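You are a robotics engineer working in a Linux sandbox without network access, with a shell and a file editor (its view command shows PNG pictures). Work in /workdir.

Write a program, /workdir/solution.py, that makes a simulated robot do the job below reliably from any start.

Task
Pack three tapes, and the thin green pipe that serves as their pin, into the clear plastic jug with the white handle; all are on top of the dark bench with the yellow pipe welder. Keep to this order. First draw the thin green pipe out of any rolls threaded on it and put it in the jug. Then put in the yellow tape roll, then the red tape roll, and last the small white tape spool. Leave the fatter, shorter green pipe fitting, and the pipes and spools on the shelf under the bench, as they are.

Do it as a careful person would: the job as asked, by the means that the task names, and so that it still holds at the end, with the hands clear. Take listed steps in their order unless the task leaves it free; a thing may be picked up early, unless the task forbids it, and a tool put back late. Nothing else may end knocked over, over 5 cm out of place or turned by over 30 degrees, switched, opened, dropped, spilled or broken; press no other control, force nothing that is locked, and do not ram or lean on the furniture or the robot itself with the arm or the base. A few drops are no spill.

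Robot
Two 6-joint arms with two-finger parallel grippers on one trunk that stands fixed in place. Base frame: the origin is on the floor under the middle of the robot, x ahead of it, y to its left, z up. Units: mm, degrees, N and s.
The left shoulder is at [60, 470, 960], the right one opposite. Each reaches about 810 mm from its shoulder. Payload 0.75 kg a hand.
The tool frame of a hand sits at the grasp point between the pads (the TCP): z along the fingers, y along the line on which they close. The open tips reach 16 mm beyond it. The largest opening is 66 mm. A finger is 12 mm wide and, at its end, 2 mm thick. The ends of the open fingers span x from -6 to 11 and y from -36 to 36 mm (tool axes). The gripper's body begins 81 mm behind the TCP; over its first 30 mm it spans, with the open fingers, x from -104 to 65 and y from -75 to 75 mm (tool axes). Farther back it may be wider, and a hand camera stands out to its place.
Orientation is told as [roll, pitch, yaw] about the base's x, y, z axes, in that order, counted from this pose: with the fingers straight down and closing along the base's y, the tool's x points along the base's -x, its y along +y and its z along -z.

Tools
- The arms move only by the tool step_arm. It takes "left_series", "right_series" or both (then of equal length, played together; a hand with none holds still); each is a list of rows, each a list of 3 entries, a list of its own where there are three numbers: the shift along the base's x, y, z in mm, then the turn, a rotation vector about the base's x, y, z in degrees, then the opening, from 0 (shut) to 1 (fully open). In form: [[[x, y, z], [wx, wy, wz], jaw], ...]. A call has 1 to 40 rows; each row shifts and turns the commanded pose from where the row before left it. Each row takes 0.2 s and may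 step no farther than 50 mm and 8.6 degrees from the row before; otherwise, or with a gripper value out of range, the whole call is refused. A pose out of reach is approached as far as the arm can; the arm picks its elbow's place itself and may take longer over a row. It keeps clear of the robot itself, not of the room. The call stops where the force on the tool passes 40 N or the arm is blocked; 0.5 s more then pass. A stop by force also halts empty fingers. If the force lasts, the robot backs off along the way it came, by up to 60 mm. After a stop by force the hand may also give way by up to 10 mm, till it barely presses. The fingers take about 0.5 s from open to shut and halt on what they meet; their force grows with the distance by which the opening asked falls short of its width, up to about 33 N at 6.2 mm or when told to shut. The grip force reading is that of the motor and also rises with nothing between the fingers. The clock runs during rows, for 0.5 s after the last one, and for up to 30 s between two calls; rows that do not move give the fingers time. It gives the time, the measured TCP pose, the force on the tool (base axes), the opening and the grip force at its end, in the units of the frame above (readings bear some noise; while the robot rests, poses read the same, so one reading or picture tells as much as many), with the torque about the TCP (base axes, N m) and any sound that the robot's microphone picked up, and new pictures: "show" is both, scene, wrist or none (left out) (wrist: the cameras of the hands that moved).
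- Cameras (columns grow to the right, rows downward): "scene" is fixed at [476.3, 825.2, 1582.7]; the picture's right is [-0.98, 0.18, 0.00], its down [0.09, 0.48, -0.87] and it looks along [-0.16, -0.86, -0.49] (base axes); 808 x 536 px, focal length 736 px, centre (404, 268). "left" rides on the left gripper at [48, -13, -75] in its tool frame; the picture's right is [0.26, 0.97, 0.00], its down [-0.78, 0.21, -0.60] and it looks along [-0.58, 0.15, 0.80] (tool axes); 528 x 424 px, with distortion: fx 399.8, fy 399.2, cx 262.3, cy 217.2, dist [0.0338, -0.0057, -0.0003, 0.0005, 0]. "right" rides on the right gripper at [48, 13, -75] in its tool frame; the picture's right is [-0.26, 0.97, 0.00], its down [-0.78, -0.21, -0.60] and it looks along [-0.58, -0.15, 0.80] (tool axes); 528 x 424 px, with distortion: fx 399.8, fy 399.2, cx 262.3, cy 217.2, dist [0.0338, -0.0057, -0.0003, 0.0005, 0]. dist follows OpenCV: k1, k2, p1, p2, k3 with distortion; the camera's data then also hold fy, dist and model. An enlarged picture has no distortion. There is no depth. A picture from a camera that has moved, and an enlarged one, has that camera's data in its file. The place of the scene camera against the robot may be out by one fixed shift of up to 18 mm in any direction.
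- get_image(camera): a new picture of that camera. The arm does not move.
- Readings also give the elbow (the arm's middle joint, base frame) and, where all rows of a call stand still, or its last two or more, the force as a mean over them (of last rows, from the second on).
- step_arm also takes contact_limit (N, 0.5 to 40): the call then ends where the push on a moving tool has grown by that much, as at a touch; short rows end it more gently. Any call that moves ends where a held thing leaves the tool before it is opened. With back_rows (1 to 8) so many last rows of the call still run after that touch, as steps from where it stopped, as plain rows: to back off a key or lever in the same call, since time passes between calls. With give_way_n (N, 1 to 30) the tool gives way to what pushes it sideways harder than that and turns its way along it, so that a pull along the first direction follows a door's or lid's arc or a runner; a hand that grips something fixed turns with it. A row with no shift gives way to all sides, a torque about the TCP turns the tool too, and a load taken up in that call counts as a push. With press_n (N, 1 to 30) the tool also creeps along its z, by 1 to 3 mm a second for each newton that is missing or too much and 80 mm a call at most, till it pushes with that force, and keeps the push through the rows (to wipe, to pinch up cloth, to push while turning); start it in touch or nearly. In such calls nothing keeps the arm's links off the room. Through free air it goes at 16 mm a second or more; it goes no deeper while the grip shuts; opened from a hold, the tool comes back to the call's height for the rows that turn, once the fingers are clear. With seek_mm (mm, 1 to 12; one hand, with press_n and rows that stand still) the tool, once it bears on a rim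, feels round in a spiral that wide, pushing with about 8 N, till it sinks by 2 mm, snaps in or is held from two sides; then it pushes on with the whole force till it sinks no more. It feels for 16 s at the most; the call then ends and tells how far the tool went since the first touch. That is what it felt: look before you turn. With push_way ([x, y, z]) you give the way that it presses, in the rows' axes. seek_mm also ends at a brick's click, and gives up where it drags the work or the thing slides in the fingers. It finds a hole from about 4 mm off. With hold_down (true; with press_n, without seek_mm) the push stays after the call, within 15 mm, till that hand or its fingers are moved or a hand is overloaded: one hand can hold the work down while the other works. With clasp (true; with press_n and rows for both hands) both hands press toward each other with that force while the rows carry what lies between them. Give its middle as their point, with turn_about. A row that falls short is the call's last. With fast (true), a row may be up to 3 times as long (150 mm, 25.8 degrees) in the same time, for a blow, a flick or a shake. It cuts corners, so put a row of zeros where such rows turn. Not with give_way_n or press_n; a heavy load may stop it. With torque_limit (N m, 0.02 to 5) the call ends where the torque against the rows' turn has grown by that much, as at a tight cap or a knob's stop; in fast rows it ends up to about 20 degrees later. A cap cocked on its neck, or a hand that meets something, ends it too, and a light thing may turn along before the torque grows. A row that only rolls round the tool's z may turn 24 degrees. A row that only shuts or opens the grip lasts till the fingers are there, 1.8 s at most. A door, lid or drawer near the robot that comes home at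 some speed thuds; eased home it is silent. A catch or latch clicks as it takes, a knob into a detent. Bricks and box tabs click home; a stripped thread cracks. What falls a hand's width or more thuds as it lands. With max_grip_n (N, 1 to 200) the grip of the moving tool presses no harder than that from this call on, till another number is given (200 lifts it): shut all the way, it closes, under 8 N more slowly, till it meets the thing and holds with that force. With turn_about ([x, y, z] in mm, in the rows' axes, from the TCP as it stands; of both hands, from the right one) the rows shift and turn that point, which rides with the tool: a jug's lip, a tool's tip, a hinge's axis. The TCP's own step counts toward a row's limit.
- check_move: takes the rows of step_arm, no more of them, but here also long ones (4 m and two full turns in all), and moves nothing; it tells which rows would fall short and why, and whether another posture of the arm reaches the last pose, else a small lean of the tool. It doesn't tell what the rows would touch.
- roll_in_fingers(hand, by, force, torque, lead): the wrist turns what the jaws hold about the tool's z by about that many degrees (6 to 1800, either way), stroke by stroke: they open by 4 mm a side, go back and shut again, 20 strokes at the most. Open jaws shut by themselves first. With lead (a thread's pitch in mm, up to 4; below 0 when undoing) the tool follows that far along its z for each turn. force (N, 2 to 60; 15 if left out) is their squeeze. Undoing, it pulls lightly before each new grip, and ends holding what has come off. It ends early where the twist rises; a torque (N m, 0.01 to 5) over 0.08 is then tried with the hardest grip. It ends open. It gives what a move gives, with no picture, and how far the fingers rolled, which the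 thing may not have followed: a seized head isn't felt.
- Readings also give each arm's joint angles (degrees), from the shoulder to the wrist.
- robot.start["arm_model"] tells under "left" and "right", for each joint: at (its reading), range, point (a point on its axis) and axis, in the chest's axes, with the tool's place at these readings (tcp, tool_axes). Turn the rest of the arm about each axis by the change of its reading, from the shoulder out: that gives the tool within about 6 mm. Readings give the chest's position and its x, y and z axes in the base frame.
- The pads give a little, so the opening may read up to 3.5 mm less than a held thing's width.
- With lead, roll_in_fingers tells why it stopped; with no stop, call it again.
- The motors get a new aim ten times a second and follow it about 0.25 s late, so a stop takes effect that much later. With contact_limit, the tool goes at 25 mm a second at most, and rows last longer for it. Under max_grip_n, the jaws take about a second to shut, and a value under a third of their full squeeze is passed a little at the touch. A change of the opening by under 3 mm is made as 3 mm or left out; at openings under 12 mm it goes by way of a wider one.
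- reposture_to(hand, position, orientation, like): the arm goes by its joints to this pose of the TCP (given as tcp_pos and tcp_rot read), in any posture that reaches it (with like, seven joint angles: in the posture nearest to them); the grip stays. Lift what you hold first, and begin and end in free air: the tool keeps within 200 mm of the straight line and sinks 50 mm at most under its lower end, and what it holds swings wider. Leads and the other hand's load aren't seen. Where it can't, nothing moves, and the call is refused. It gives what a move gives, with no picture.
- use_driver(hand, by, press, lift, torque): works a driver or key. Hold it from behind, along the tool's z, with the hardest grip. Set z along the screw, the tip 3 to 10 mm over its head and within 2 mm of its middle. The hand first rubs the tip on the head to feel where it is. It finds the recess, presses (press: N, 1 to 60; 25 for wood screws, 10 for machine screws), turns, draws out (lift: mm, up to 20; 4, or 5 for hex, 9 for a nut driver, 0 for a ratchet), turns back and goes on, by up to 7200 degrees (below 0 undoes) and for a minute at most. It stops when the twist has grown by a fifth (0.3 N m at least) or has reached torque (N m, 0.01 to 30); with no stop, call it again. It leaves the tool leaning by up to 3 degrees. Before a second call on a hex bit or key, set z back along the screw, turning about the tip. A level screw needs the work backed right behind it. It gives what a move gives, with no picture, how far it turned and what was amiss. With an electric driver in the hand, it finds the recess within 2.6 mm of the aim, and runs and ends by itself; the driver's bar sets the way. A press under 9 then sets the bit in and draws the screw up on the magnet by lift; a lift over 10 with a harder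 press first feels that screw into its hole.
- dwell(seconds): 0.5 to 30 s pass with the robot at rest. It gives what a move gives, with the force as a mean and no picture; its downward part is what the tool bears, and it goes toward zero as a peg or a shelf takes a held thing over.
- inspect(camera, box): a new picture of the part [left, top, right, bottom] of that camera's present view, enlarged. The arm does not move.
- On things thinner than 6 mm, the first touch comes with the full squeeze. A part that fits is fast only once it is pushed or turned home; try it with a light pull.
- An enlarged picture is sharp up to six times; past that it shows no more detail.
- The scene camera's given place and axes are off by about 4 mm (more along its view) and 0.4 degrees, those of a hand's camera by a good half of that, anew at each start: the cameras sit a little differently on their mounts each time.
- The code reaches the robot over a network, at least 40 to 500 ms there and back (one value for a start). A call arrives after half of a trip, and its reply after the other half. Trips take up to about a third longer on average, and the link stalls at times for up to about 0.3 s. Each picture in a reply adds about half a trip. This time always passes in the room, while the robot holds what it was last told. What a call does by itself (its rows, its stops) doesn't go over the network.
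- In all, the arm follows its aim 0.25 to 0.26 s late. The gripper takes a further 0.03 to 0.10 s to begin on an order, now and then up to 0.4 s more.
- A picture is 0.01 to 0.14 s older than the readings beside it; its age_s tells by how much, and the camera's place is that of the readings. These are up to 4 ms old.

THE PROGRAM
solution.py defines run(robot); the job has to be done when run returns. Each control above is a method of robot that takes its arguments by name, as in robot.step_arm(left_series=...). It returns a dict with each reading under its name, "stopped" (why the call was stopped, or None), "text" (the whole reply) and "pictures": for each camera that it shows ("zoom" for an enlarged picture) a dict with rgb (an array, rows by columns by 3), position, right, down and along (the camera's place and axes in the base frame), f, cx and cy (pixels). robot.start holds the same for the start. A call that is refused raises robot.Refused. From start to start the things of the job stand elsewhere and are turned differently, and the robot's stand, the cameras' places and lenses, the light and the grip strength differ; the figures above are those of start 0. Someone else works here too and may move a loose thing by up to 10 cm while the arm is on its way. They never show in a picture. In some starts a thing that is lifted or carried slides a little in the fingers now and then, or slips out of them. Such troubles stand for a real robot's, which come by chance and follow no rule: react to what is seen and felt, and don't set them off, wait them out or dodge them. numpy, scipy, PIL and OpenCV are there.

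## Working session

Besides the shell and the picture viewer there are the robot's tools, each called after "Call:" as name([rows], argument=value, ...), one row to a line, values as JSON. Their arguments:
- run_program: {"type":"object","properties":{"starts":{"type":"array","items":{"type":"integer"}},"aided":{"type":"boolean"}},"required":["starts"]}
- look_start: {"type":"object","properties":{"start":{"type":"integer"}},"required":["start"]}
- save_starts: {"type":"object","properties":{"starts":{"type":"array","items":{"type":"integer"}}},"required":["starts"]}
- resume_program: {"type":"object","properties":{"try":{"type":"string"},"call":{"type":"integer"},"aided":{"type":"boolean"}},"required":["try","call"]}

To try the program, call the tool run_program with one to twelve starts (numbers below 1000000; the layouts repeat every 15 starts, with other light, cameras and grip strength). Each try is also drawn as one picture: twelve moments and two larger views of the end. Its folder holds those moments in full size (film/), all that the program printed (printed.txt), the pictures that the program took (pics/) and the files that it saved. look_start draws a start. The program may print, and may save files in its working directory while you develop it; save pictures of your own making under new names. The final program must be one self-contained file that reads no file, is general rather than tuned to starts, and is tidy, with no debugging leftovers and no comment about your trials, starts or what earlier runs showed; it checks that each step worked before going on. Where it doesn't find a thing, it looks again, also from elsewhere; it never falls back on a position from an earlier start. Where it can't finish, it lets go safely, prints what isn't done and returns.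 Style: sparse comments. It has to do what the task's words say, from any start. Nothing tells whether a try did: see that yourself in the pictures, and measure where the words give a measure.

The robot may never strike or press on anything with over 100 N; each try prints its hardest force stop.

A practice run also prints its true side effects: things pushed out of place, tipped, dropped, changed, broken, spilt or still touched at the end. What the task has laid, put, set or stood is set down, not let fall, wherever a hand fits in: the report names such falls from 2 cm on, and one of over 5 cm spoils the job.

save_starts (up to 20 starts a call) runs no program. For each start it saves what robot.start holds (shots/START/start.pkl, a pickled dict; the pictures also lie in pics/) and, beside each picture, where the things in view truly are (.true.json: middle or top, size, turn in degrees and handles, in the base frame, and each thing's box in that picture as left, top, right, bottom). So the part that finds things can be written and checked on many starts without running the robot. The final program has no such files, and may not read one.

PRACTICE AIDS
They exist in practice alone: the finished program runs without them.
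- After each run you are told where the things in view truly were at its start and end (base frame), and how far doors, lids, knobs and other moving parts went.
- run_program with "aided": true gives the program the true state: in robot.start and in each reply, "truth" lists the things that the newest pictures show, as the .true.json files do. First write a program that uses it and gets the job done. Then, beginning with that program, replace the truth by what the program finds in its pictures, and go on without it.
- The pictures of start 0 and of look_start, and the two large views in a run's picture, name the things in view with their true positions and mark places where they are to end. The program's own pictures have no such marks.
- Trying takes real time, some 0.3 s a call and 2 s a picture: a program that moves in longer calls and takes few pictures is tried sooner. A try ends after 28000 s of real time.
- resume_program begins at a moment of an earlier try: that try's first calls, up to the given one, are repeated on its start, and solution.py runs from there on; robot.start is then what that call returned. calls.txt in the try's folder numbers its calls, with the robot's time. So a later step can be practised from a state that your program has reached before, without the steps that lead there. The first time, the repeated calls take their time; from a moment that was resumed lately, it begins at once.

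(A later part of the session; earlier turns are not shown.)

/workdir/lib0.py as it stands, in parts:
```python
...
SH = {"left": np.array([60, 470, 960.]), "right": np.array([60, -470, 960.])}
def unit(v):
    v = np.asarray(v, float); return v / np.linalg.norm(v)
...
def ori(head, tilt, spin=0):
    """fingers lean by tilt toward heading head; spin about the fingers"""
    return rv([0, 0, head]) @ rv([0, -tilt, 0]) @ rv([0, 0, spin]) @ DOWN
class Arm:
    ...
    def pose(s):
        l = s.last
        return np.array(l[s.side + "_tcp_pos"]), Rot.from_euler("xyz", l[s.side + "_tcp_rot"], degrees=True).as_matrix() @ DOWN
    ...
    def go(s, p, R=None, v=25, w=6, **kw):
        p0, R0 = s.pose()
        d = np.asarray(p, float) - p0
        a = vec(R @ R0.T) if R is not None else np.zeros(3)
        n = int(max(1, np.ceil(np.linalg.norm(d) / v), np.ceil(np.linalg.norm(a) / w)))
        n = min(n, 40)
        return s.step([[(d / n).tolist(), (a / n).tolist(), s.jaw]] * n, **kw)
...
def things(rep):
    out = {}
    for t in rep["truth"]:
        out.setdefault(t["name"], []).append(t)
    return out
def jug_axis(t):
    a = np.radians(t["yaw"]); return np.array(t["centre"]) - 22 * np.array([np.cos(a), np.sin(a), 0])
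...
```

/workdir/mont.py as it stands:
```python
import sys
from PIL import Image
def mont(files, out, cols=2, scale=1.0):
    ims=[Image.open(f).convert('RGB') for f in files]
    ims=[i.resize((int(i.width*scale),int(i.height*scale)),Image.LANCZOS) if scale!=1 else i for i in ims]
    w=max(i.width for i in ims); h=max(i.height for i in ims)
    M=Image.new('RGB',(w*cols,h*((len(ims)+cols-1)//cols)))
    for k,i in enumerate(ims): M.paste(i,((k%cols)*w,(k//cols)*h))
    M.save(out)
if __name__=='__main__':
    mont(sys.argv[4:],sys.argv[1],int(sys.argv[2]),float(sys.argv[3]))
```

View /workdir/runs/005_start8/film.png

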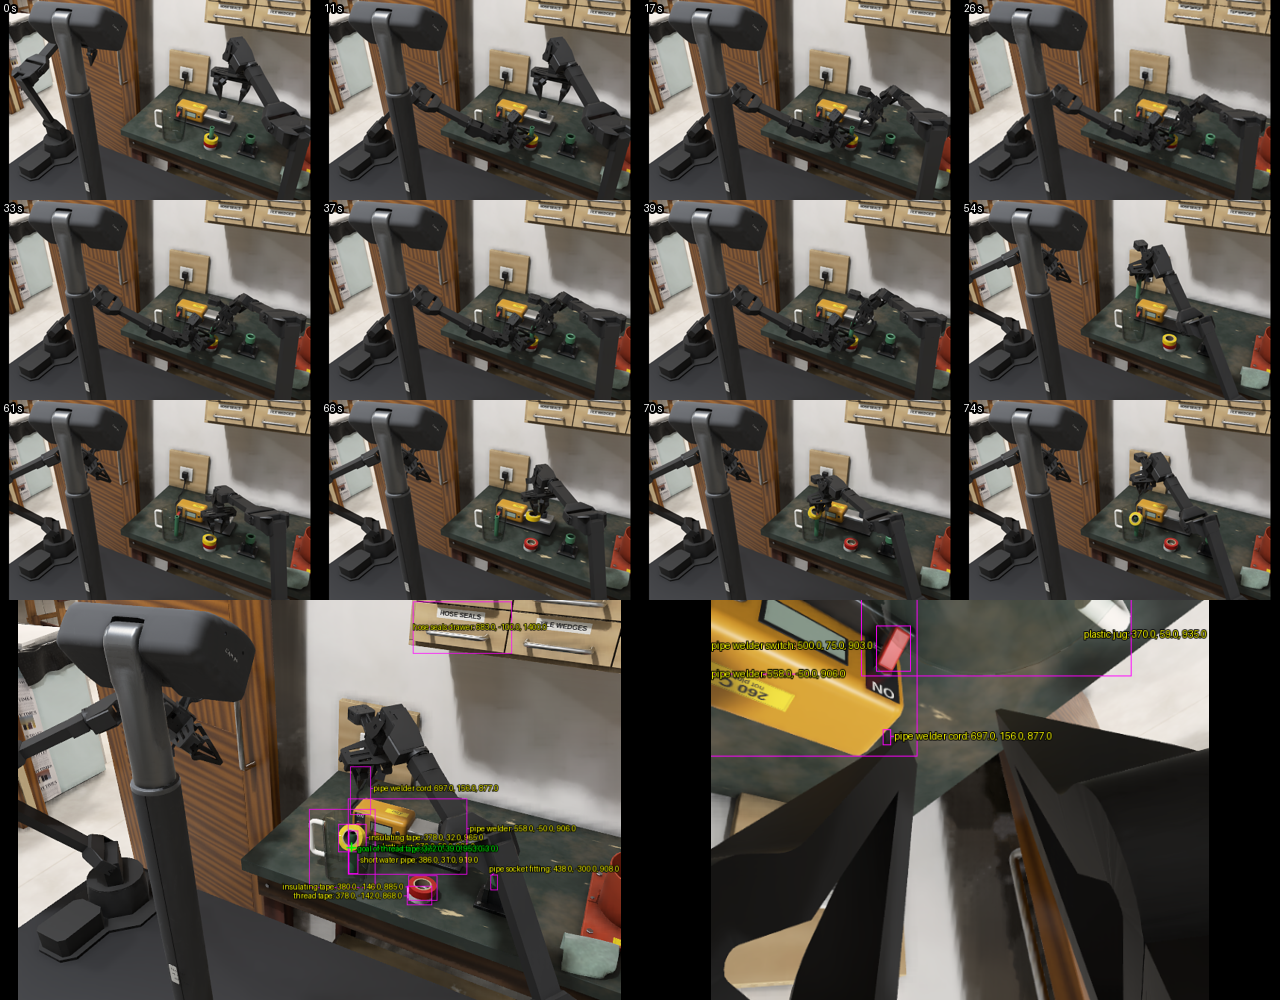

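```bash
cd /workdir; cat > topv.py <<'E'
import pickle, numpy as np, cv2, json
def warp(p, z, x0=200, x1=800, y0=-650, y1=400, s=1):
    xs, ys = np.meshgrid(np.arange(x1, x0, -1/s), np.arange(y1, y0, -1/s), indexing='ij')
    d = np.stack([xs, ys, np.full_like(xs, z)], -1) - p['position']
    zz = d @ p['along']
    u = p['cx'] + p['f'] * (d @ p['right']) / zz; v = p['cy'] + p['f'] * (d @ p['down']) / zz
    im = cv2.remap(p['rgb'], u.astype('f4'), v.astype('f4'), cv2.INTER_LINEAR)
    for x in range(x0, x1, 100):
        cv2.line(im, (0, int((x1-x)*s)), (12, int((x1-x)*s)), (255,0,255)); cv2.putText(im, str(x), (14, int((x1-x)*s)), 0, .4, (255,0,255))
    for y in range(-600, y1, 100):
        cv2.line(im, (int((y1-y)*s), 0), (int((y1-y)*s), 12), (255,0,255)); cv2.putText(im, str(y), (int((y1-y)*s), 24), 0, .4, (255,0,255))
    return im
if __name__ == '__main__':
    out = []
    for s in [4, 15]:
        st = pickle.load(open(f'shots/{s}/start.pkl', 'rb'))
        out.append(warp(st['pictures']['scene'], 860))
    cv2.imwrite('tmp/m.png', np.vstack(out)[..., ::-1])
E
python3 topv.py; python3 mont.py tmp/m2.png 3 1 runs/005_start8/pics/0{04,05,07,11}_left.png runs/005_start8/pics/0{08,12}_right.png 2>&1 | tail -1; ls runs/005_start8/pics | grep -E 'left.png|right.png' | tr '\n' ' '
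```

```text
FileNotFoundError: [Errno 2] No such file or directory: 'runs/005_start8/pics/004_left.png'
000_left.png 000_right.png 005_left.png 006_left.png 007_left.png 008_left.png 009_right.png 010_right.png 011_right.png 012_right.png 013_right.png 027_left.png 038_right.png 041_left.png 043_right.png 044_right.png 045_right.png 047_right.png 048_right.png 049_right.png 050_right.png 051_right.png 052_right.png 053_right.png 054_right.png 055_right.png 056_right.png 057_right.png 058_right.png 059_right.png 
```

View /workdir/tmp/m.png

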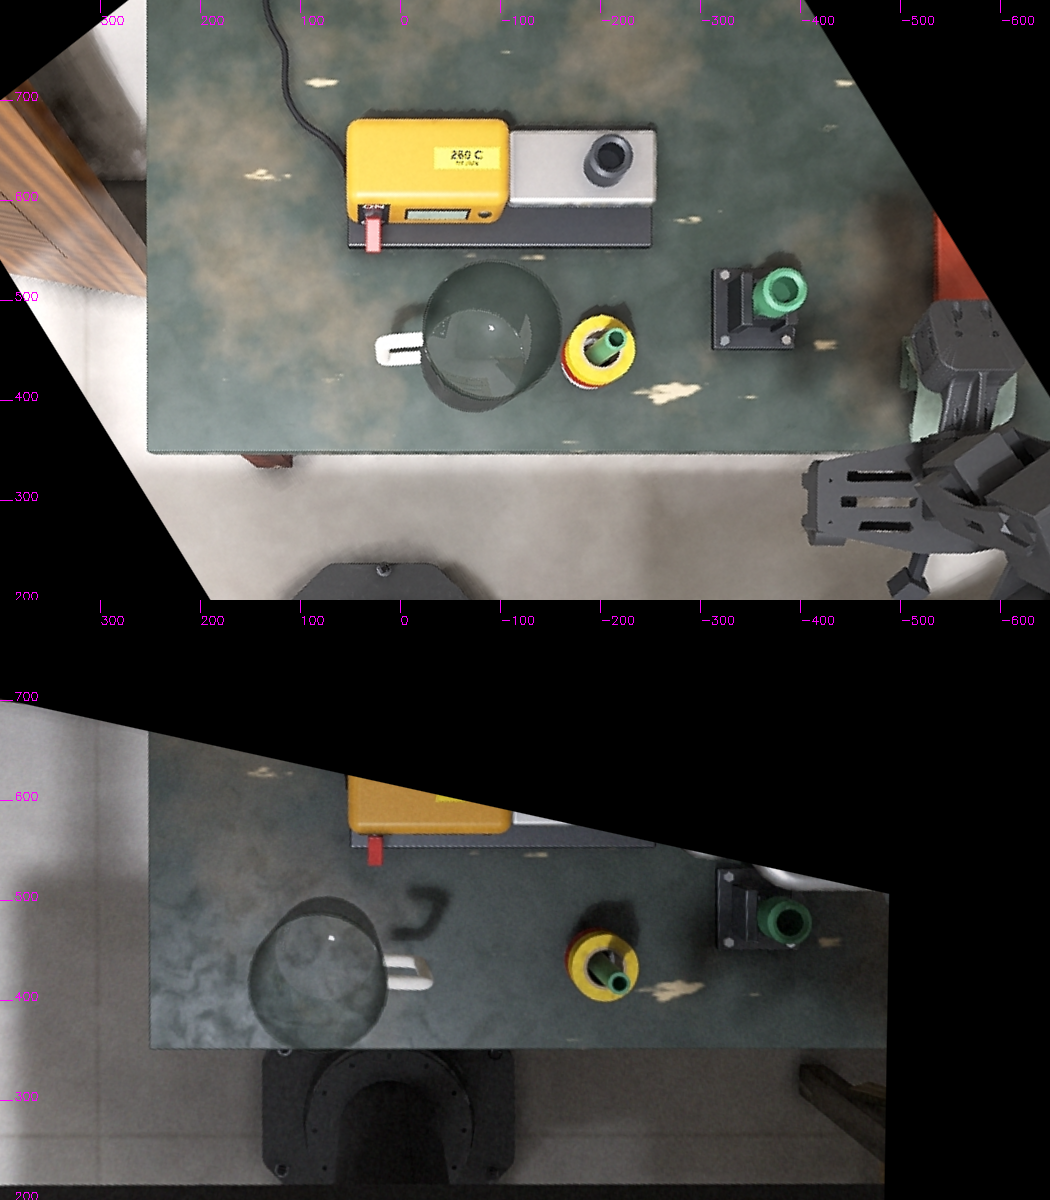

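```bash
cd /workdir; python3 mont.py tmp/m.png 3 1 runs/005_start8/pics/0{06,08,27}_left.png runs/005_start8/pics/0{10,48,50,53,54,55}_right.png
```

```text
(no output)
```

View /workdir/tmp/m.png

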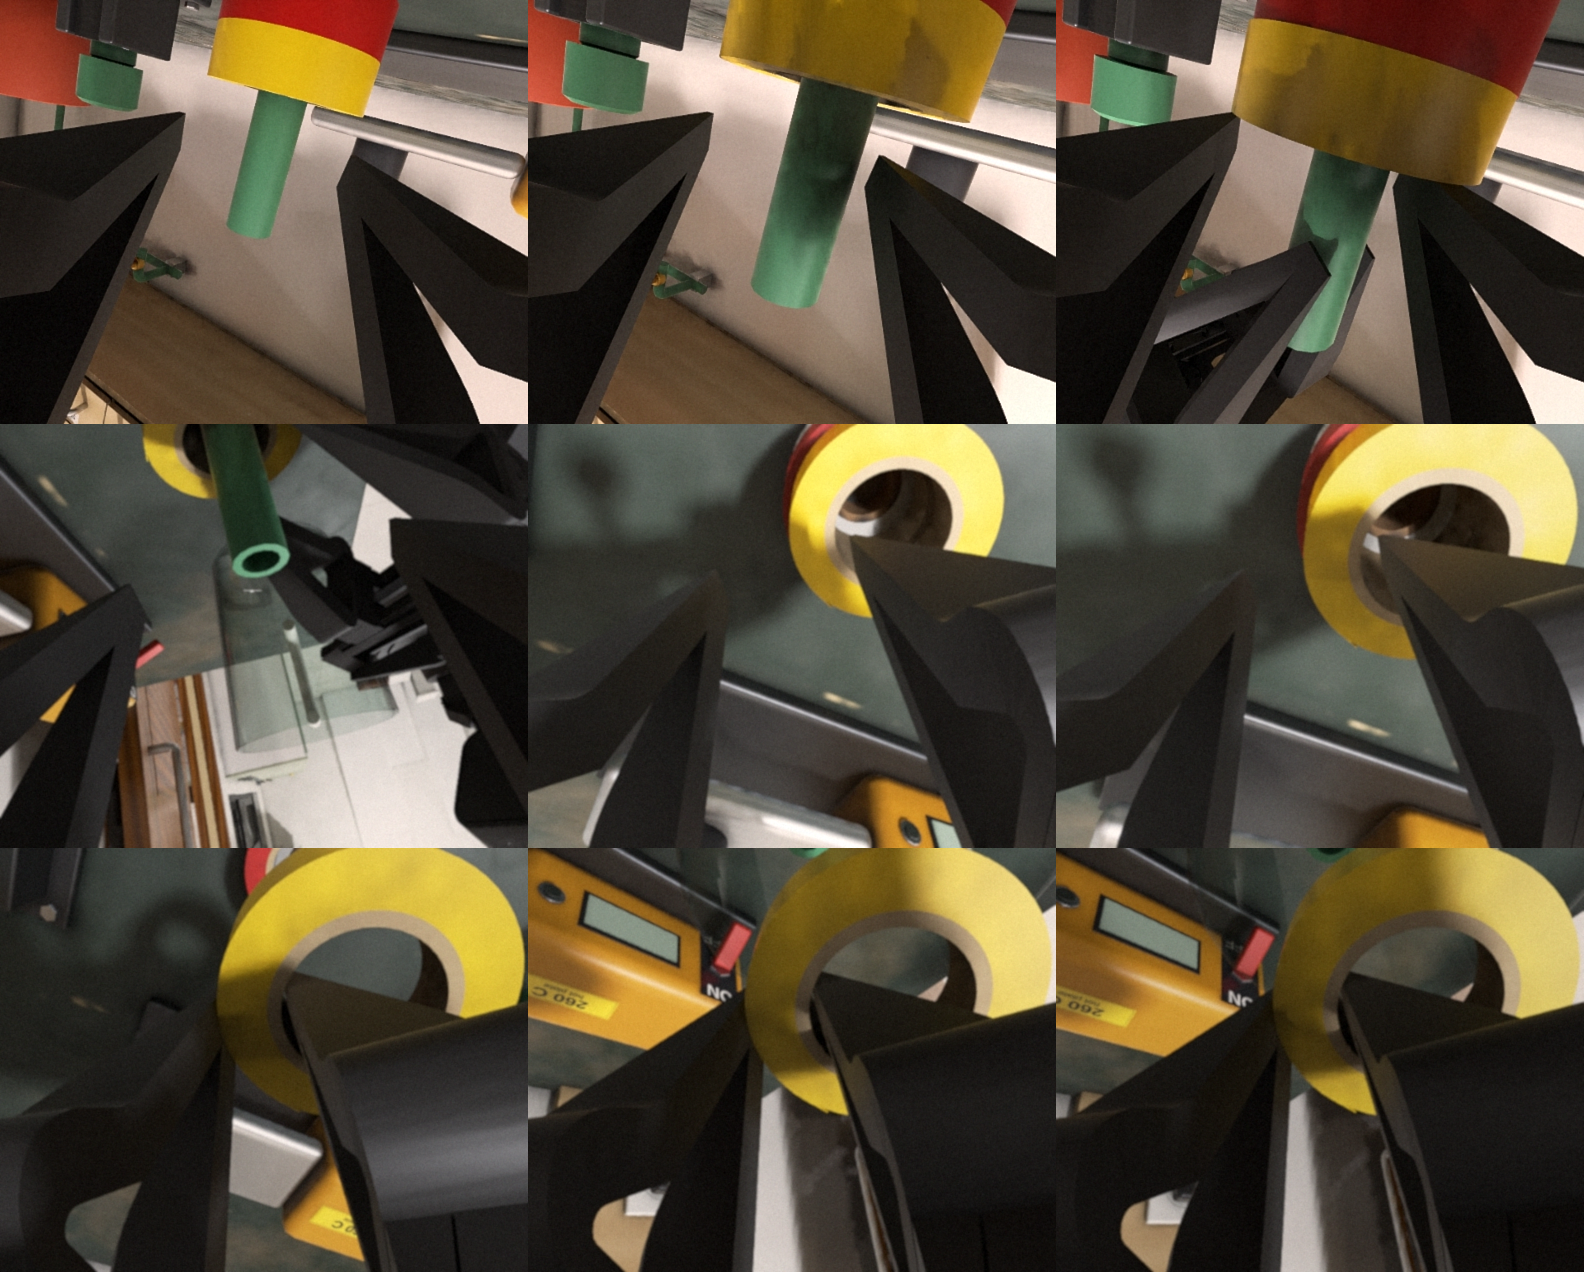

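```bash
cd /workdir; cat > exp4.py <<'E'
CAM = {"left": np.array([48, -13, -75.]), "right": np.array([48, 13, -75.])}
def reach(side, p, R):
    w = p - 199.7 * R[:, 2] - SH[side]
    return np.linalg.norm(w)
def look_pose(side, Q, dh, prefs):
    d = Q[:2] - SH[side][:2]; h = np.degrees(np.arctan2(d[1], d[0])) + dh
    for e, D in prefs:
        R = ori(h, 90 - e - 28)
        ray = R @ unit([-np.sin(np.radians(28)), -CAM[side][1] / 90, np.cos(np.radians(28))])
        p = Q - D * ray - R @ CAM[side]
        if 330 < reach(side, p, R) < 580 and p[2] > 1050: return p, R
    return None
def run(robot):
    A = Arm(robot, "right"); B = Arm(robot, "left")
    T = things(robot.start)
    P = np.array(T["short water pipe"][0]["centre"]); J = jug_axis(T["plastic jug"][0])
    data = []
    def keep(tag, rep):
        data.append((tag, rep))
    def zoom(tag, p, r):
        s = robot.start["pictures"]["scene"]
        d = np.array(p) - s["position"]; m = s["f"] / (d @ s["along"])
        u, v = s["cx"] + m * d @ s["right"], s["cy"] + m * d @ s["down"]
        box = [int(max(0, u - 1.3 * r * m)), int(max(0, v - r * m)), int(min(807, u + 1.3 * r * m)), int(min(535, v + r * m))]
        keep(tag, robot.inspect(camera="scene", box=box))
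    keep("start", robot.start)
    zoom("zjug", J, 125); zoom("zstack", P, 85)
    def view(arm, tag, Q, dh, prefs):
        q = look_pose(arm.side, Q, dh, prefs)
        if q is None: return
        keep(tag, arm.go(*q, v=35, w=7, show="wrist"))
    prefs = [(55, 300), (50, 320), (45, 330), (40, 340), (35, 380), (30, 430), (28, 480)]
    hp, hR = A.pose()
    view(A, "stack", P, 0, prefs)
    view(A, "jug", J, 0, prefs)
    view(A, "edge", P + [-30, 40, -30], 40, [(60, 320), (55, 320), (50, 330), (45, 350)])
    A.go(hp, hR, v=40, w=8)
    B.last = A.last
    view(B, "jug", J, 0, prefs)
    view(B, "jug2", J, 25, prefs[2:])
    pickle.dump(data, open("data.pkl", "wb"))
E
cat lib0.py exp4.py > solution.py
```

```text
(no output)
```

Call:
run_program(starts=[20,21,22,23,24,25,26,27], aided=true)

```text
start 20: the program ran to its end; ended at 12 s after 8 calls; force stops 0; side effects: none; picture: runs/006_start20/film.png
truly, at the start (base frame, mm): short water pipe middle [488.0, -140.0, 915.0], turned -90.0 degrees; plastic jug middle [461.0, 33.0, 935.0], turned 8.0 degrees; insulating tape middle [490.0, -140.0, 904.0], turned 90.0 degrees; insulating tape middle [490.0, -140.0, 885.0], turned 90.0 degrees; thread tape middle [488.0, -140.0, 868.0], turned 90.0 degrees; pipe socket fitting middle [538.0, -300.0, 908.0], turned -90.0 degrees
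truly, at the end (base frame, mm): short water pipe middle [488.0, -140.0, 915.0], turned -90.0 degrees; plastic jug middle [461.0, 33.0, 935.0], turned 8.0 degrees; insulating tape middle [490.0, -140.0, 904.0], turned 90.0 degrees; insulating tape middle [490.0, -140.0, 885.0], turned 90.0 degrees; thread tape middle [488.0, -140.0, 868.0], turned 90.0 degrees; pipe welder switch middle [600.0, 75.0, 903.0], turned to -0.0 degrees (shut 0.0, open 50.0); pipe socket fitting middle [538.0, -300.0, 908.0], turned -90.0 degrees; pipe welder middle [658.0, -50.0, 906.0], turned -90.0 degrees
truly, parts that move: pipe welder switch turns from 0 (shut) to 50 (open) degrees: -0 at the start, -0 to -0 on the way, -0 at the end

start 21: the program ran to its end; ended at 15 s after 8 calls; force stops 0; side effects: none; picture: runs/006_start21/film.png
truly, at the start (base frame, mm): short water pipe middle [338.0, -140.0, 915.0], turned -90.0 degrees; plastic jug middle [335.0, 30.0, 935.0], turned 144.0 degrees; insulating tape middle [340.0, -140.0, 904.0], turned 90.0 degrees; insulating tape middle [340.0, -140.0, 885.0], turned 90.0 degrees; thread tape middle [338.0, -140.0, 868.0], turned 90.0 degrees; pipe socket fitting middle [388.0, -300.0, 908.0], turned -90.0 degrees; plumbing rag middle [312.0, -499.0, 869.0], its own corners [[311.0, -448.0, 861.0], [308.0, -454.0, 862.0], [287.0, -464.0, 861.0], [275.0, -457.0, 861.0]], 28% lying open; test pump lever middle [488.0, -646.0, 1131.0], turned to -0.0 degrees (shut 0.0, open 26.0); pipe welder middle [508.0, -50.0, 906.0], turned -90.0 degrees
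truly, at the end (base frame, mm): short water pipe middle [338.0, -140.0, 915.0], turned -90.0 degrees; plastic jug middle [335.0, 30.0, 935.0], turned 144.0 degrees; insulating tape middle [340.0, -140.0, 904.0], turned 90.0 degrees; insulating tape middle [340.0, -140.0, 885.0], turned 90.0 degrees; thread tape middle [338.0, -140.0, 868.0], turned 90.0 degrees; pipe socket fitting middle [388.0, -300.0, 908.0], turned -90.0 degrees; pipe welder switch middle [450.0, 75.0, 903.0], turned to -0.0 degrees (shut 0.0, open 50.0); pipe welder middle [508.0, -50.0, 906.0], turned -90.0 degrees; plumbing rag middle [312.0, -499.0, 869.0], its own corners [[311.0, -448.0, 861.0], [308.0, -454.0, 862.0], [287.0, -464.0, 861.0], [275.0, -457.0, 861.0]], 28% lying open; test pump lever middle [488.0, -646.0, 1131.0], turned to -0.0 degrees (shut 0.0, open 26.0)
truly, parts that move: test pump lever turns from 0 (shut) to 26 (open) degrees: -0 at the start, -0 to -0 on the way, -0 at the end; pipe welder switch turns from 0 (shut) to 50 (open) degrees: -0 at the start, -0 to -0 on the way, -0 at the end

start 22: the program ran to its end; ended at 13 s after 8 calls; force stops 0; side effects: none; picture: runs/006_start22/film.png
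truly, at the start (base frame, mm): short water pipe middle [488.0, -140.0, 915.0], turned -90.0 degrees; plastic jug middle [483.0, 160.0, 935.0], turned 66.0 degrees; insulating tape middle [490.0, -140.0, 904.0], turned 90.0 degrees; insulating tape middle [490.0, -140.0, 885.0], turned 90.0 degrees; thread tape middle [488.0, -140.0, 868.0], turned 90.0 degrees; pipe socket fitting middle [538.0, -300.0, 908.0], turned -90.0 degrees
truly, at the end (base frame, mm): short water pipe middle [488.0, -140.0, 915.0], turned -90.0 degrees; plastic jug middle [483.0, 160.0, 935.0], turned 66.0 degrees; insulating tape middle [490.0, -140.0, 904.0], turned 90.0 degrees; insulating tape middle [490.0, -140.0, 885.0], turned 90.0 degrees; thread tape middle [488.0, -140.0, 868.0], turned 90.0 degrees; pipe welder switch middle [600.0, 75.0, 903.0], turned to -0.0 degrees (shut 0.0, open 50.0); pipe socket fitting middle [538.0, -300.0, 908.0], turned -90.0 degrees; pipe welder middle [658.0, -50.0, 906.0], turned -90.0 degrees
truly, parts that move: pipe welder switch turns from 0 (shut) to 50 (open) degrees: -0 at the start, -0 to -0 on the way, -0 at the end

start 23: the program ran to its end; ended at 16 s after 8 calls; force stops 0; side effects: none; picture: runs/006_start23/film.png
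truly, at the start (base frame, mm): short water pipe middle [389.0, -140.0, 915.0], turned -90.0 degrees; plastic jug middle [370.0, 59.0, 935.0], turned 95.0 degrees; insulating tape middle [390.0, -140.0, 904.0], turned 90.0 degrees; insulating tape middle [390.0, -140.0, 885.0], turned 90.0 degrees; thread tape middle [388.0, -140.0, 868.0], turned 90.0 degrees; pipe socket fitting middle [438.0, -300.0, 908.0], turned -90.0 degrees; plumbing rag middle [362.0, -498.0, 869.0], its own corners [[361.0, -448.0, 861.0], [358.0, -454.0, 862.0], [337.0, -464.0, 861.0], [326.0, -457.0, 861.0]], 28% lying open; tile wedges drawer middle [683.0, -300.0, 1400.0], slid to 0.0 (shut 0.0, open 179.0); test pump lever middle [538.0, -645.0, 1131.0], turned to -0.0 degrees (shut 0.0, open 26.0)
truly, at the end (base frame, mm): short water pipe middle [389.0, -140.0, 915.0], turned -90.0 degrees; plastic jug middle [370.0, 59.0, 935.0], turned 95.0 degrees; insulating tape middle [390.0, -140.0, 904.0], turned 90.0 degrees; insulating tape middle [390.0, -140.0, 885.0], turned 90.0 degrees; thread tape middle [388.0, -140.0, 868.0], turned 90.0 degrees; pipe socket fitting middle [438.0, -300.0, 908.0], turned -90.0 degrees; pipe welder switch middle [500.0, 75.0, 903.0], turned to -0.0 degrees (shut 0.0, open 50.0); plumbing rag middle [362.0, -498.0, 869.0], its own corners [[361.0, -448.0, 861.0], [358.0, -454.0, 862.0], [337.0, -464.0, 861.0], [326.0, -457.0, 861.0]], 28% lying open; pipe welder middle [558.0, -50.0, 906.0], turned -90.0 degrees; tile wedges drawer middle [683.0, -300.0, 1400.0], slid to 0.0 (shut 0.0, open 179.0); test pump lever middle [538.0, -645.0, 1131.0], turned to -0.0 degrees (shut 0.0, open 26.0)
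truly, parts that move: tile wedges drawer slides from 0 (shut) to 179 (open) mm: 0 at the start, 0 to 0 on the way, 0 at the end; test pump lever turns from 0 (shut) to 26 (open) degrees: -0 at the start, -0 to -0 on the way, -0 at the end; pipe welder switch turns from 0 (shut) to 50 (open) degrees: -0 at the start, -0 to -0 on the way, -0 at the end

start 24: the program ran to its end; ended at 13 s after 8 calls; force stops 0; side effects: none; picture: runs/006_start24/film.png
truly, at the start (base frame, mm): short water pipe middle [388.0, -140.0, 915.0], turned -90.0 degrees; plastic jug middle [377.0, 113.0, 935.0], turned 56.0 degrees; insulating tape middle [390.0, -140.0, 904.0], turned 90.0 degrees; insulating tape middle [390.0, -140.0, 885.0], turned 90.0 degrees; thread tape middle [388.0, -140.0, 868.0], turned 90.0 degrees; pipe socket fitting middle [438.0, -300.0, 908.0], turned -90.0 degrees; plumbing rag middle [362.0, -499.0, 869.0], its own corners [[361.0, -448.0, 861.0], [358.0, -454.0, 862.0], [337.0, -464.0, 861.0], [325.0, -457.0, 861.0]], 28% lying open
truly, at the end (base frame, mm): short water pipe middle [388.0, -140.0, 915.0], turned -90.0 degrees; plastic jug middle [377.0, 113.0, 935.0], turned 56.0 degrees; insulating tape middle [390.0, -140.0, 904.0], turned 90.0 degrees; insulating tape middle [390.0, -140.0, 885.0], turned 90.0 degrees; thread tape middle [388.0, -140.0, 868.0], turned 90.0 degrees; pipe socket fitting middle [438.0, -300.0, 908.0], turned -90.0 degrees; pipe welder switch middle [500.0, 75.0, 903.0], turned to -0.0 degrees (shut 0.0, open 50.0); pipe welder middle [558.0, -50.0, 906.0], turned -90.0 degrees; plumbing rag middle [362.0, -499.0, 869.0], its own corners [[361.0, -448.0, 861.0], [358.0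, -454.0, 862.0], [337.0, -464.0, 861.0], [325.0, -457.0, 861.0]], 28% lying open
truly, parts that move: pipe welder switch turns from 0 (shut) to 50 (open) degrees: -0 at the start, -0 to -0 on the way, -0 at the end

start 25: the program ran to its end; ended at 16 s after 8 calls; force stops 0; side effects: none; picture: runs/006_start25/film.png
truly, at the start (base frame, mm): short water pipe middle [338.0, -140.0, 915.0], turned -90.0 degrees; plastic jug middle [319.0, 196.0, 935.0], turned 94.0 degrees; insulating tape middle [340.0, -140.0, 904.0], turned 90.0 degrees; insulating tape middle [340.0, -140.0, 885.0], turned 90.0 degrees; thread tape middle [338.0, -140.0, 868.0], turned 90.0 degrees; pipe socket fitting middle [388.0, -300.0, 908.0], turned -90.0 degrees; hose seals drawer middle [633.0, -100.0, 1400.0], slid to 0.0 (shut 0.0, open 179.0); plumbing rag middle [312.0, -499.0, 869.0], its own corners [[311.0, -448.0, 861.0], [308.0, -454.0, 862.0], [287.0, -464.0, 861.0], [275.0, -457.0, 861.0]], 28% lying open; pipe welder middle [508.0, -50.0, 906.0], turned -90.0 degrees
truly, at the end (base frame, mm): short water pipe middle [338.0, -140.0, 915.0], turned -90.0 degrees; plastic jug middle [319.0, 196.0, 935.0], turned 94.0 degrees; insulating tape middle [340.0, -140.0, 904.0], turned 90.0 degrees; insulating tape middle [340.0, -140.0, 885.0], turned 90.0 degrees; thread tape middle [338.0, -140.0, 868.0], turned 90.0 degrees; pipe socket fitting middle [388.0, -300.0, 908.0], turned -90.0 degrees; pipe welder switch middle [450.0, 75.0, 903.0], turned to -0.0 degrees (shut 0.0, open 50.0); hose seals drawer middle [633.0, -100.0, 1400.0], slid to 0.0 (shut 0.0, open 179.0); plumbing rag middle [312.0, -499.0, 869.0], its own corners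 [[311.0, -448.0, 861.0], [308.0, -454.0, 862.0], [287.0, -464.0, 861.0], [275.0, -457.0, 861.0]], 28% lying open; pipe welder middle [508.0, -50.0, 906.0], turned -90.0 degrees
truly, parts that move: hose seals drawer slides from 0 (shut) to 179 (open) mm: 0 at the start, 0 to 0 on the way, 0 at the end; pipe welder switch turns from 0 (shut) to 50 (open) degrees: -0 at the start, -0 to -0 on the way, -0 at the end

start 26: the program ran to its end; ended at 13 s after 8 calls; force stops 0; side effects: none; picture: runs/006_start26/film.png
truly, at the start (base frame, mm): short water pipe middle [388.0, -190.0, 915.0], turned -90.0 degrees; plastic jug middle [405.0, 96.0, 935.0], turned -77.0 degrees; insulating tape middle [390.0, -190.0, 904.0], turned 90.0 degrees; insulating tape middle [390.0, -190.0, 885.0], turned 90.0 degrees; thread tape middle [388.0, -190.0, 868.0], turned 90.0 degrees; pipe socket fitting middle [438.0, -350.0, 908.0], turned -90.0 degrees; pipe welder middle [558.0, -100.0, 906.0], turned -90.0 degrees
truly, at the end (base frame, mm): short water pipe middle [388.0, -190.0, 915.0], turned -90.0 degrees; plastic jug middle [405.0, 96.0, 935.0], turned -77.0 degrees; insulating tape middle [390.0, -190.0, 904.0], turned 90.0 degrees; insulating tape middle [390.0, -190.0, 885.0], turned 90.0 degrees; thread tape middle [388.0, -190.0, 868.0], turned 90.0 degrees; pipe welder switch middle [500.0, 25.0, 903.0], turned to -0.0 degrees (shut 0.0, open 50.0); pipe socket fitting middle [438.0, -350.0, 908.0], turned -90.0 degrees; pipe welder middle [558.0, -100.0, 906.0], turned -90.0 degrees
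truly, parts that move: pipe welder switch turns from 0 (shut) to 50 (open) degrees: -0 at the start, -0 to -0 on the way, -0 at the end

start 27: the program ran to its end; ended at 12 s after 8 calls; force stops 0; side effects: none; picture: runs/006_start27/film.png
truly, at the start (base frame, mm): short water pipe middle [439.0, -140.0, 915.0], turned -90.0 degrees; plastic jug middle [427.0, 169.0, 935.0], turned -3.0 degrees; insulating tape middle [440.0, -140.0, 904.0], turned 90.0 degrees; insulating tape middle [440.0, -140.0, 885.0], turned 90.0 degrees; thread tape middle [438.0, -140.0, 868.0], turned 90.0 degrees; pipe socket fitting middle [488.0, -300.0, 908.0], turned -90.0 degrees
truly, at the end (base frame, mm): short water pipe middle [439.0, -140.0, 915.0], turned -90.0 degrees; plastic jug middle [427.0, 169.0, 935.0], turned -3.0 degrees; insulating tape middle [440.0, -140.0, 904.0], turned 90.0 degrees; insulating tape middle [440.0, -140.0, 885.0], turned 90.0 degrees; thread tape middle [438.0, -140.0, 868.0], turned 90.0 degrees; pipe welder switch middle [550.0, 75.0, 903.0], turned to -0.0 degrees (shut 0.0, open 50.0); pipe socket fitting middle [488.0, -300.0, 908.0], turned -90.0 degrees
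truly, parts that move: pipe welder switch turns from 0 (shut) to 50 (open) degrees: -0 at the start, -0 to -0 on the way, -0 at the end
```

```bash
cd /workdir; cat > dat.py <<'E'
import pickle, glob, numpy as np, cv2
def load(pat):
    out = []
    for f in sorted(glob.glob(pat)):
        s = f.split('/')[1]
        for tag, rep in pickle.load(open(f, 'rb')):
            for cam, p in rep['pictures'].items():
                out.append((s, tag, cam, p, rep))
    return out
def sheet(ims, cols, out='tmp/m.png', scale=1):
    ims = [cv2.resize(i, None, fx=scale, fy=scale, interpolation=cv2.INTER_AREA) for i in ims]
    h = max(i.shape[0] for i in ims); w = max(i.shape[1] for i in ims)
    M = np.zeros((h * ((len(ims) + cols - 1) // cols), w * cols, 3), 'u1')
    for k, i in enumerate(ims): M[(k // cols) * h:(k // cols) * h + i.shape[0], (k % cols) * w:(k % cols) * w + i.shape[1]] = i
    cv2.imwrite(out, M[..., ::-1])
E
python3 -c "
from dat import *
D=load('runs/006*/data.pkl')
ims=[p['rgb'] for s,t,c,p,r in D if t in('jug','edge') and (t=='edge' or c=='left')]
sheet(ims[:12],4,scale=.8)"
```

```text
(no output)
```

View /workdir/tmp/m.png

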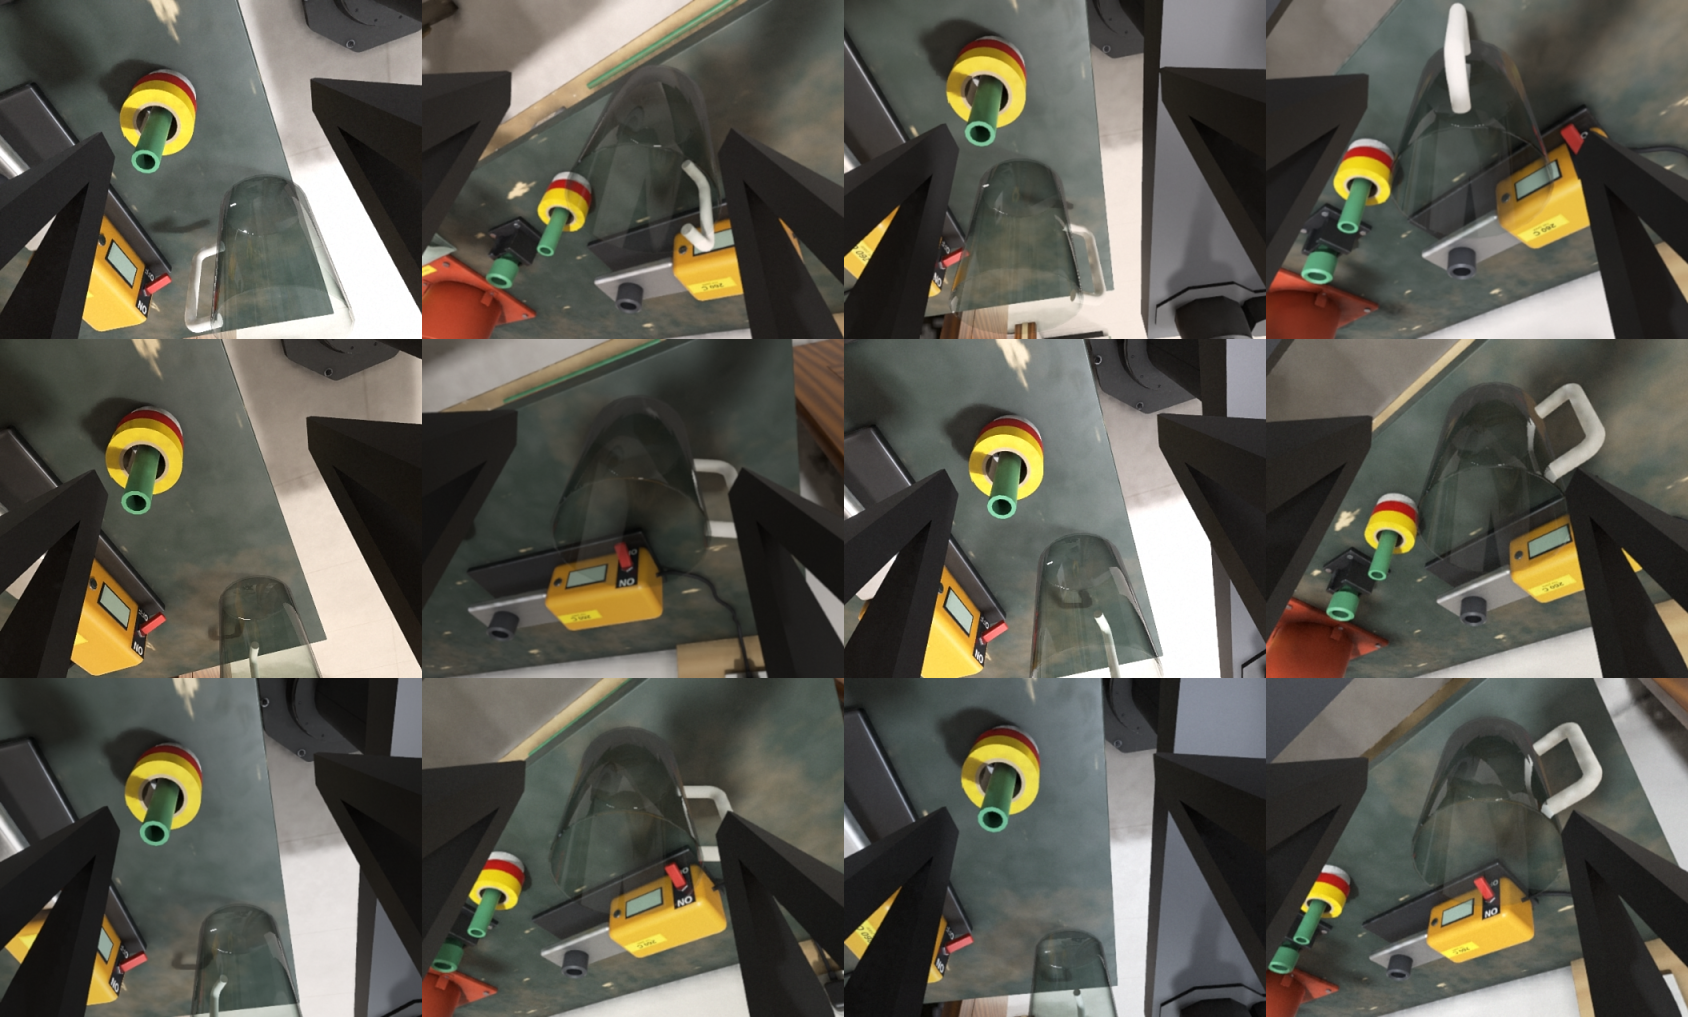

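```bash
cd /workdir; cat > ov.py <<'E'
from dat import *
D=load('runs/006*/data.pkl')
ims=[]
for s,t,c,p,r in D:
    if t=='start': st=r
    if t!='zjug': continue
    J=[x for x in st['truth'] if x['name']=='plastic jug'][0]
    a=np.radians(J['yaw']); u=np.array([np.cos(a),np.sin(a),0]); c0=np.array(J['centre'])-22*u-[0,0,75]
    # rectify onto the handle's plane
    rr,zz=np.meshgrid(np.arange(-70,115,1/3.),np.arange(165,-15,-1/3.))
    d=c0+rr[...,None]*u+zz[...,None]*[0,0,1]-p['position']
    z=d@p['along']; U=p['cx']+p['f']*(d@p['right'])/z; V=p['cy']+p['f']*(d@p['down'])/z
    im=cv2.remap(p['rgb'],U.astype('f4'),V.astype('f4'),cv2.INTER_LINEAR)
    face=abs(np.cross(u,[0,0,1])@(c0-p['position']))/np.linalg.norm(c0-p['position'])
    im=(255*(im/255.)**.7).astype('u1')
    for x in range(-60,115,20):
        for y in range(0,161,20): cv2.circle(im,((x+70)*3,(165-y)*3),1,(255,0,255),-1)
    cv2.putText(im,f'{s} {face:.2f}',(5,15),0,.5,(255,255,0))
    ims.append((face,im))
ims.sort(key=lambda x:-x[0])
sheet([i for f,i in ims[:3]],3)
E
python3 ov.py
```

```text
(no output)
```

View /workdir/tmp/m.png

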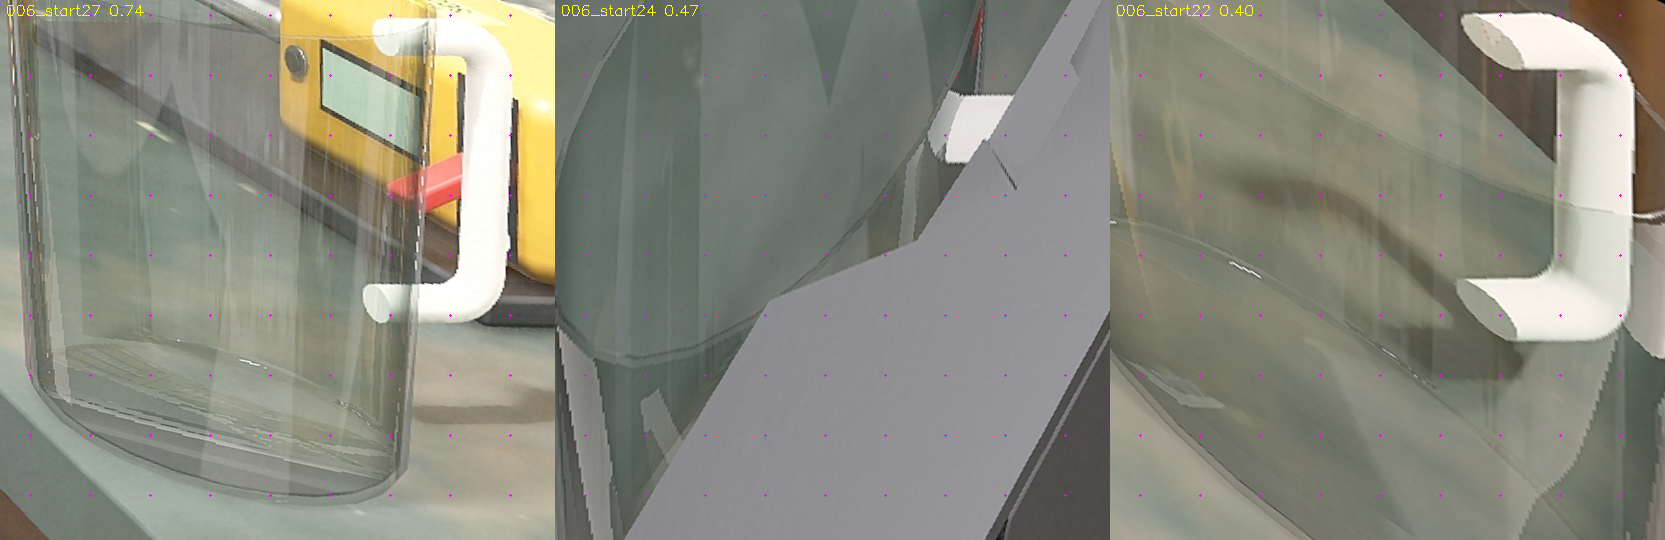

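```bash
cd /workdir; cat > col.py <<'E'
from dat import *
import json
# hue / saturation of the dominant colours inside the true boxes
def stats(name, rows):
    rows=np.array(rows); print(name, len(rows))
    for k,l in enumerate(['h5','h50','h95','s5','s50','s95','v5','v95']): print('   ',l,np.round(np.percentile(rows[:,k],[0,10,50,90,100]),2))
R={k:[] for k in ['yellow','red','green','bench','welder']}
for s in range(20):
    st=pickle.load(open(f'shots/{s}/start.pkl','rb'))
    for cam in ['scene','right']:
        T=json.load(open(f'shots/{s}/pics/000_{cam}.true.json'))['things']
        hsv=cv2.cvtColor(st['pictures'][cam]['rgb'].astype('f4')/255,cv2.COLOR_RGB2HSV)
        for t in T:
            if not t.get('box') or 'size' not in t: continue
            l,tp,r,b=t['box']; P=hsv[max(tp,0):b,max(l,0):r].reshape(-1,3).copy(); P[P[:,0]>300,0]-=360
            if t['name']=='insulating tape' and t['centre'][2]>900: k='yellow'; m=(P[:,0]>30)&(P[:,0]<80)&(P[:,1]>.4)
            elif t['name']=='insulating tape': k='red'; m=(abs(P[:,0])<20)&(P[:,1]>.5)
            elif 'water' in t['name']: k='green'; m=(P[:,0]>100)&(P[:,0]<190)&(P[:,1]>.33)
            elif 'jug' in t['name']: k='bench'; m=(P[:,0]>60)&(P[:,0]<220)&(P[:,2]<.6)
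            elif t['name']=='pipe welder': k='welder'; m=(P[:,0]>25)&(P[:,0]<80)&(P[:,1]>.5)
            else: continue
            if m.sum()>30: R[k].append([*np.percentile(P[m,0],[5,50,95]),*np.percentile(P[m,1],[5,50,95]),*np.percentile(P[m,2],[5,95])])
for k,v in R.items(): stats(k,v)
E
python3 col.py
```

```text
yellow 40
    h5 [33.7  36.09 38.82 41.65 46.75]
    h50 [44.04 47.97 50.37 54.33 60.  ]
    h95 [49.88 51.36 54.68 58.77 60.58]
    s5 [0.41 0.45 0.47 0.5  0.51]
    s50 [0.58 0.66 0.76 0.81 0.83]
    s95 [0.8  0.83 0.91 0.98 1.  ]
    v5 [0.09 0.11 0.17 0.25 0.34]
    v95 [0.7  0.82 0.92 1.   1.  ]
red 40
    h5 [-1.73  0.    1.56  3.1   4.89]
    h50 [ 1.54  2.61  3.84  7.72 10.31]
    h95 [10.71 13.71 16.46 18.69 20.  ]
    s5 [0.53 0.55 0.57 0.64 0.68]
    s50 [0.73 0.75 0.82 0.87 0.89]
    s95 [0.84 0.88 0.98 1.   1.  ]
    v5 [0.01 0.1  0.25 0.35 0.42]
    v95 [0.29 0.38 0.56 0.72 0.84]
green 37
    h5 [100.65 101.66 108.89 124.12 131.43]
    h50 [118.24 124.19 135.6  142.21 148.64]
    h95 [127.83 138.01 145.51 151.25 156.  ]
    s5 [0.33 0.33 0.34 0.35 0.36]
    s50 [0.34 0.37 0.4  0.43 0.55]
    s95 [0.36 0.52 0.61 1.   1.  ]
    v5 [0.02 0.06 0.17 0.22 0.34]
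    v95 [0.32 0.41 0.59 0.78 0.96]
bench 29
    h5 [ 65.45  66.    75.   112.   164.  ]
    h50 [ 78.   84.  138.  167.2 195. ]
    h95 [ 96.   118.29 162.   210.   214.29]
    s5 [0.02 0.02 0.05 0.07 0.16]
    s50 [0.05 0.06 0.11 0.14 0.2 ]
    s95 [0.1  0.11 0.17 0.19 0.33]
    v5 [0.09 0.14 0.18 0.22 0.25]
    v95 [0.3  0.32 0.41 0.48 0.57]
welder 5
    h5 [33.1  33.36 34.81 35.73 35.92]
    h50 [36.09 36.57 38.4  41.18 41.25]
    h95 [39.15 44.06 51.61 52.11 52.25]
    s5 [0.52 0.53 0.56 0.61 0.62]
    s50 [0.56 0.61 0.69 0.74 0.75]
    s95 [0.65 0.7  0.78 0.83 0.84]
    v5 [0.18 0.19 0.33 0.52 0.63]
    v95 [0.8  0.83 0.9  0.9  0.9 ]
```

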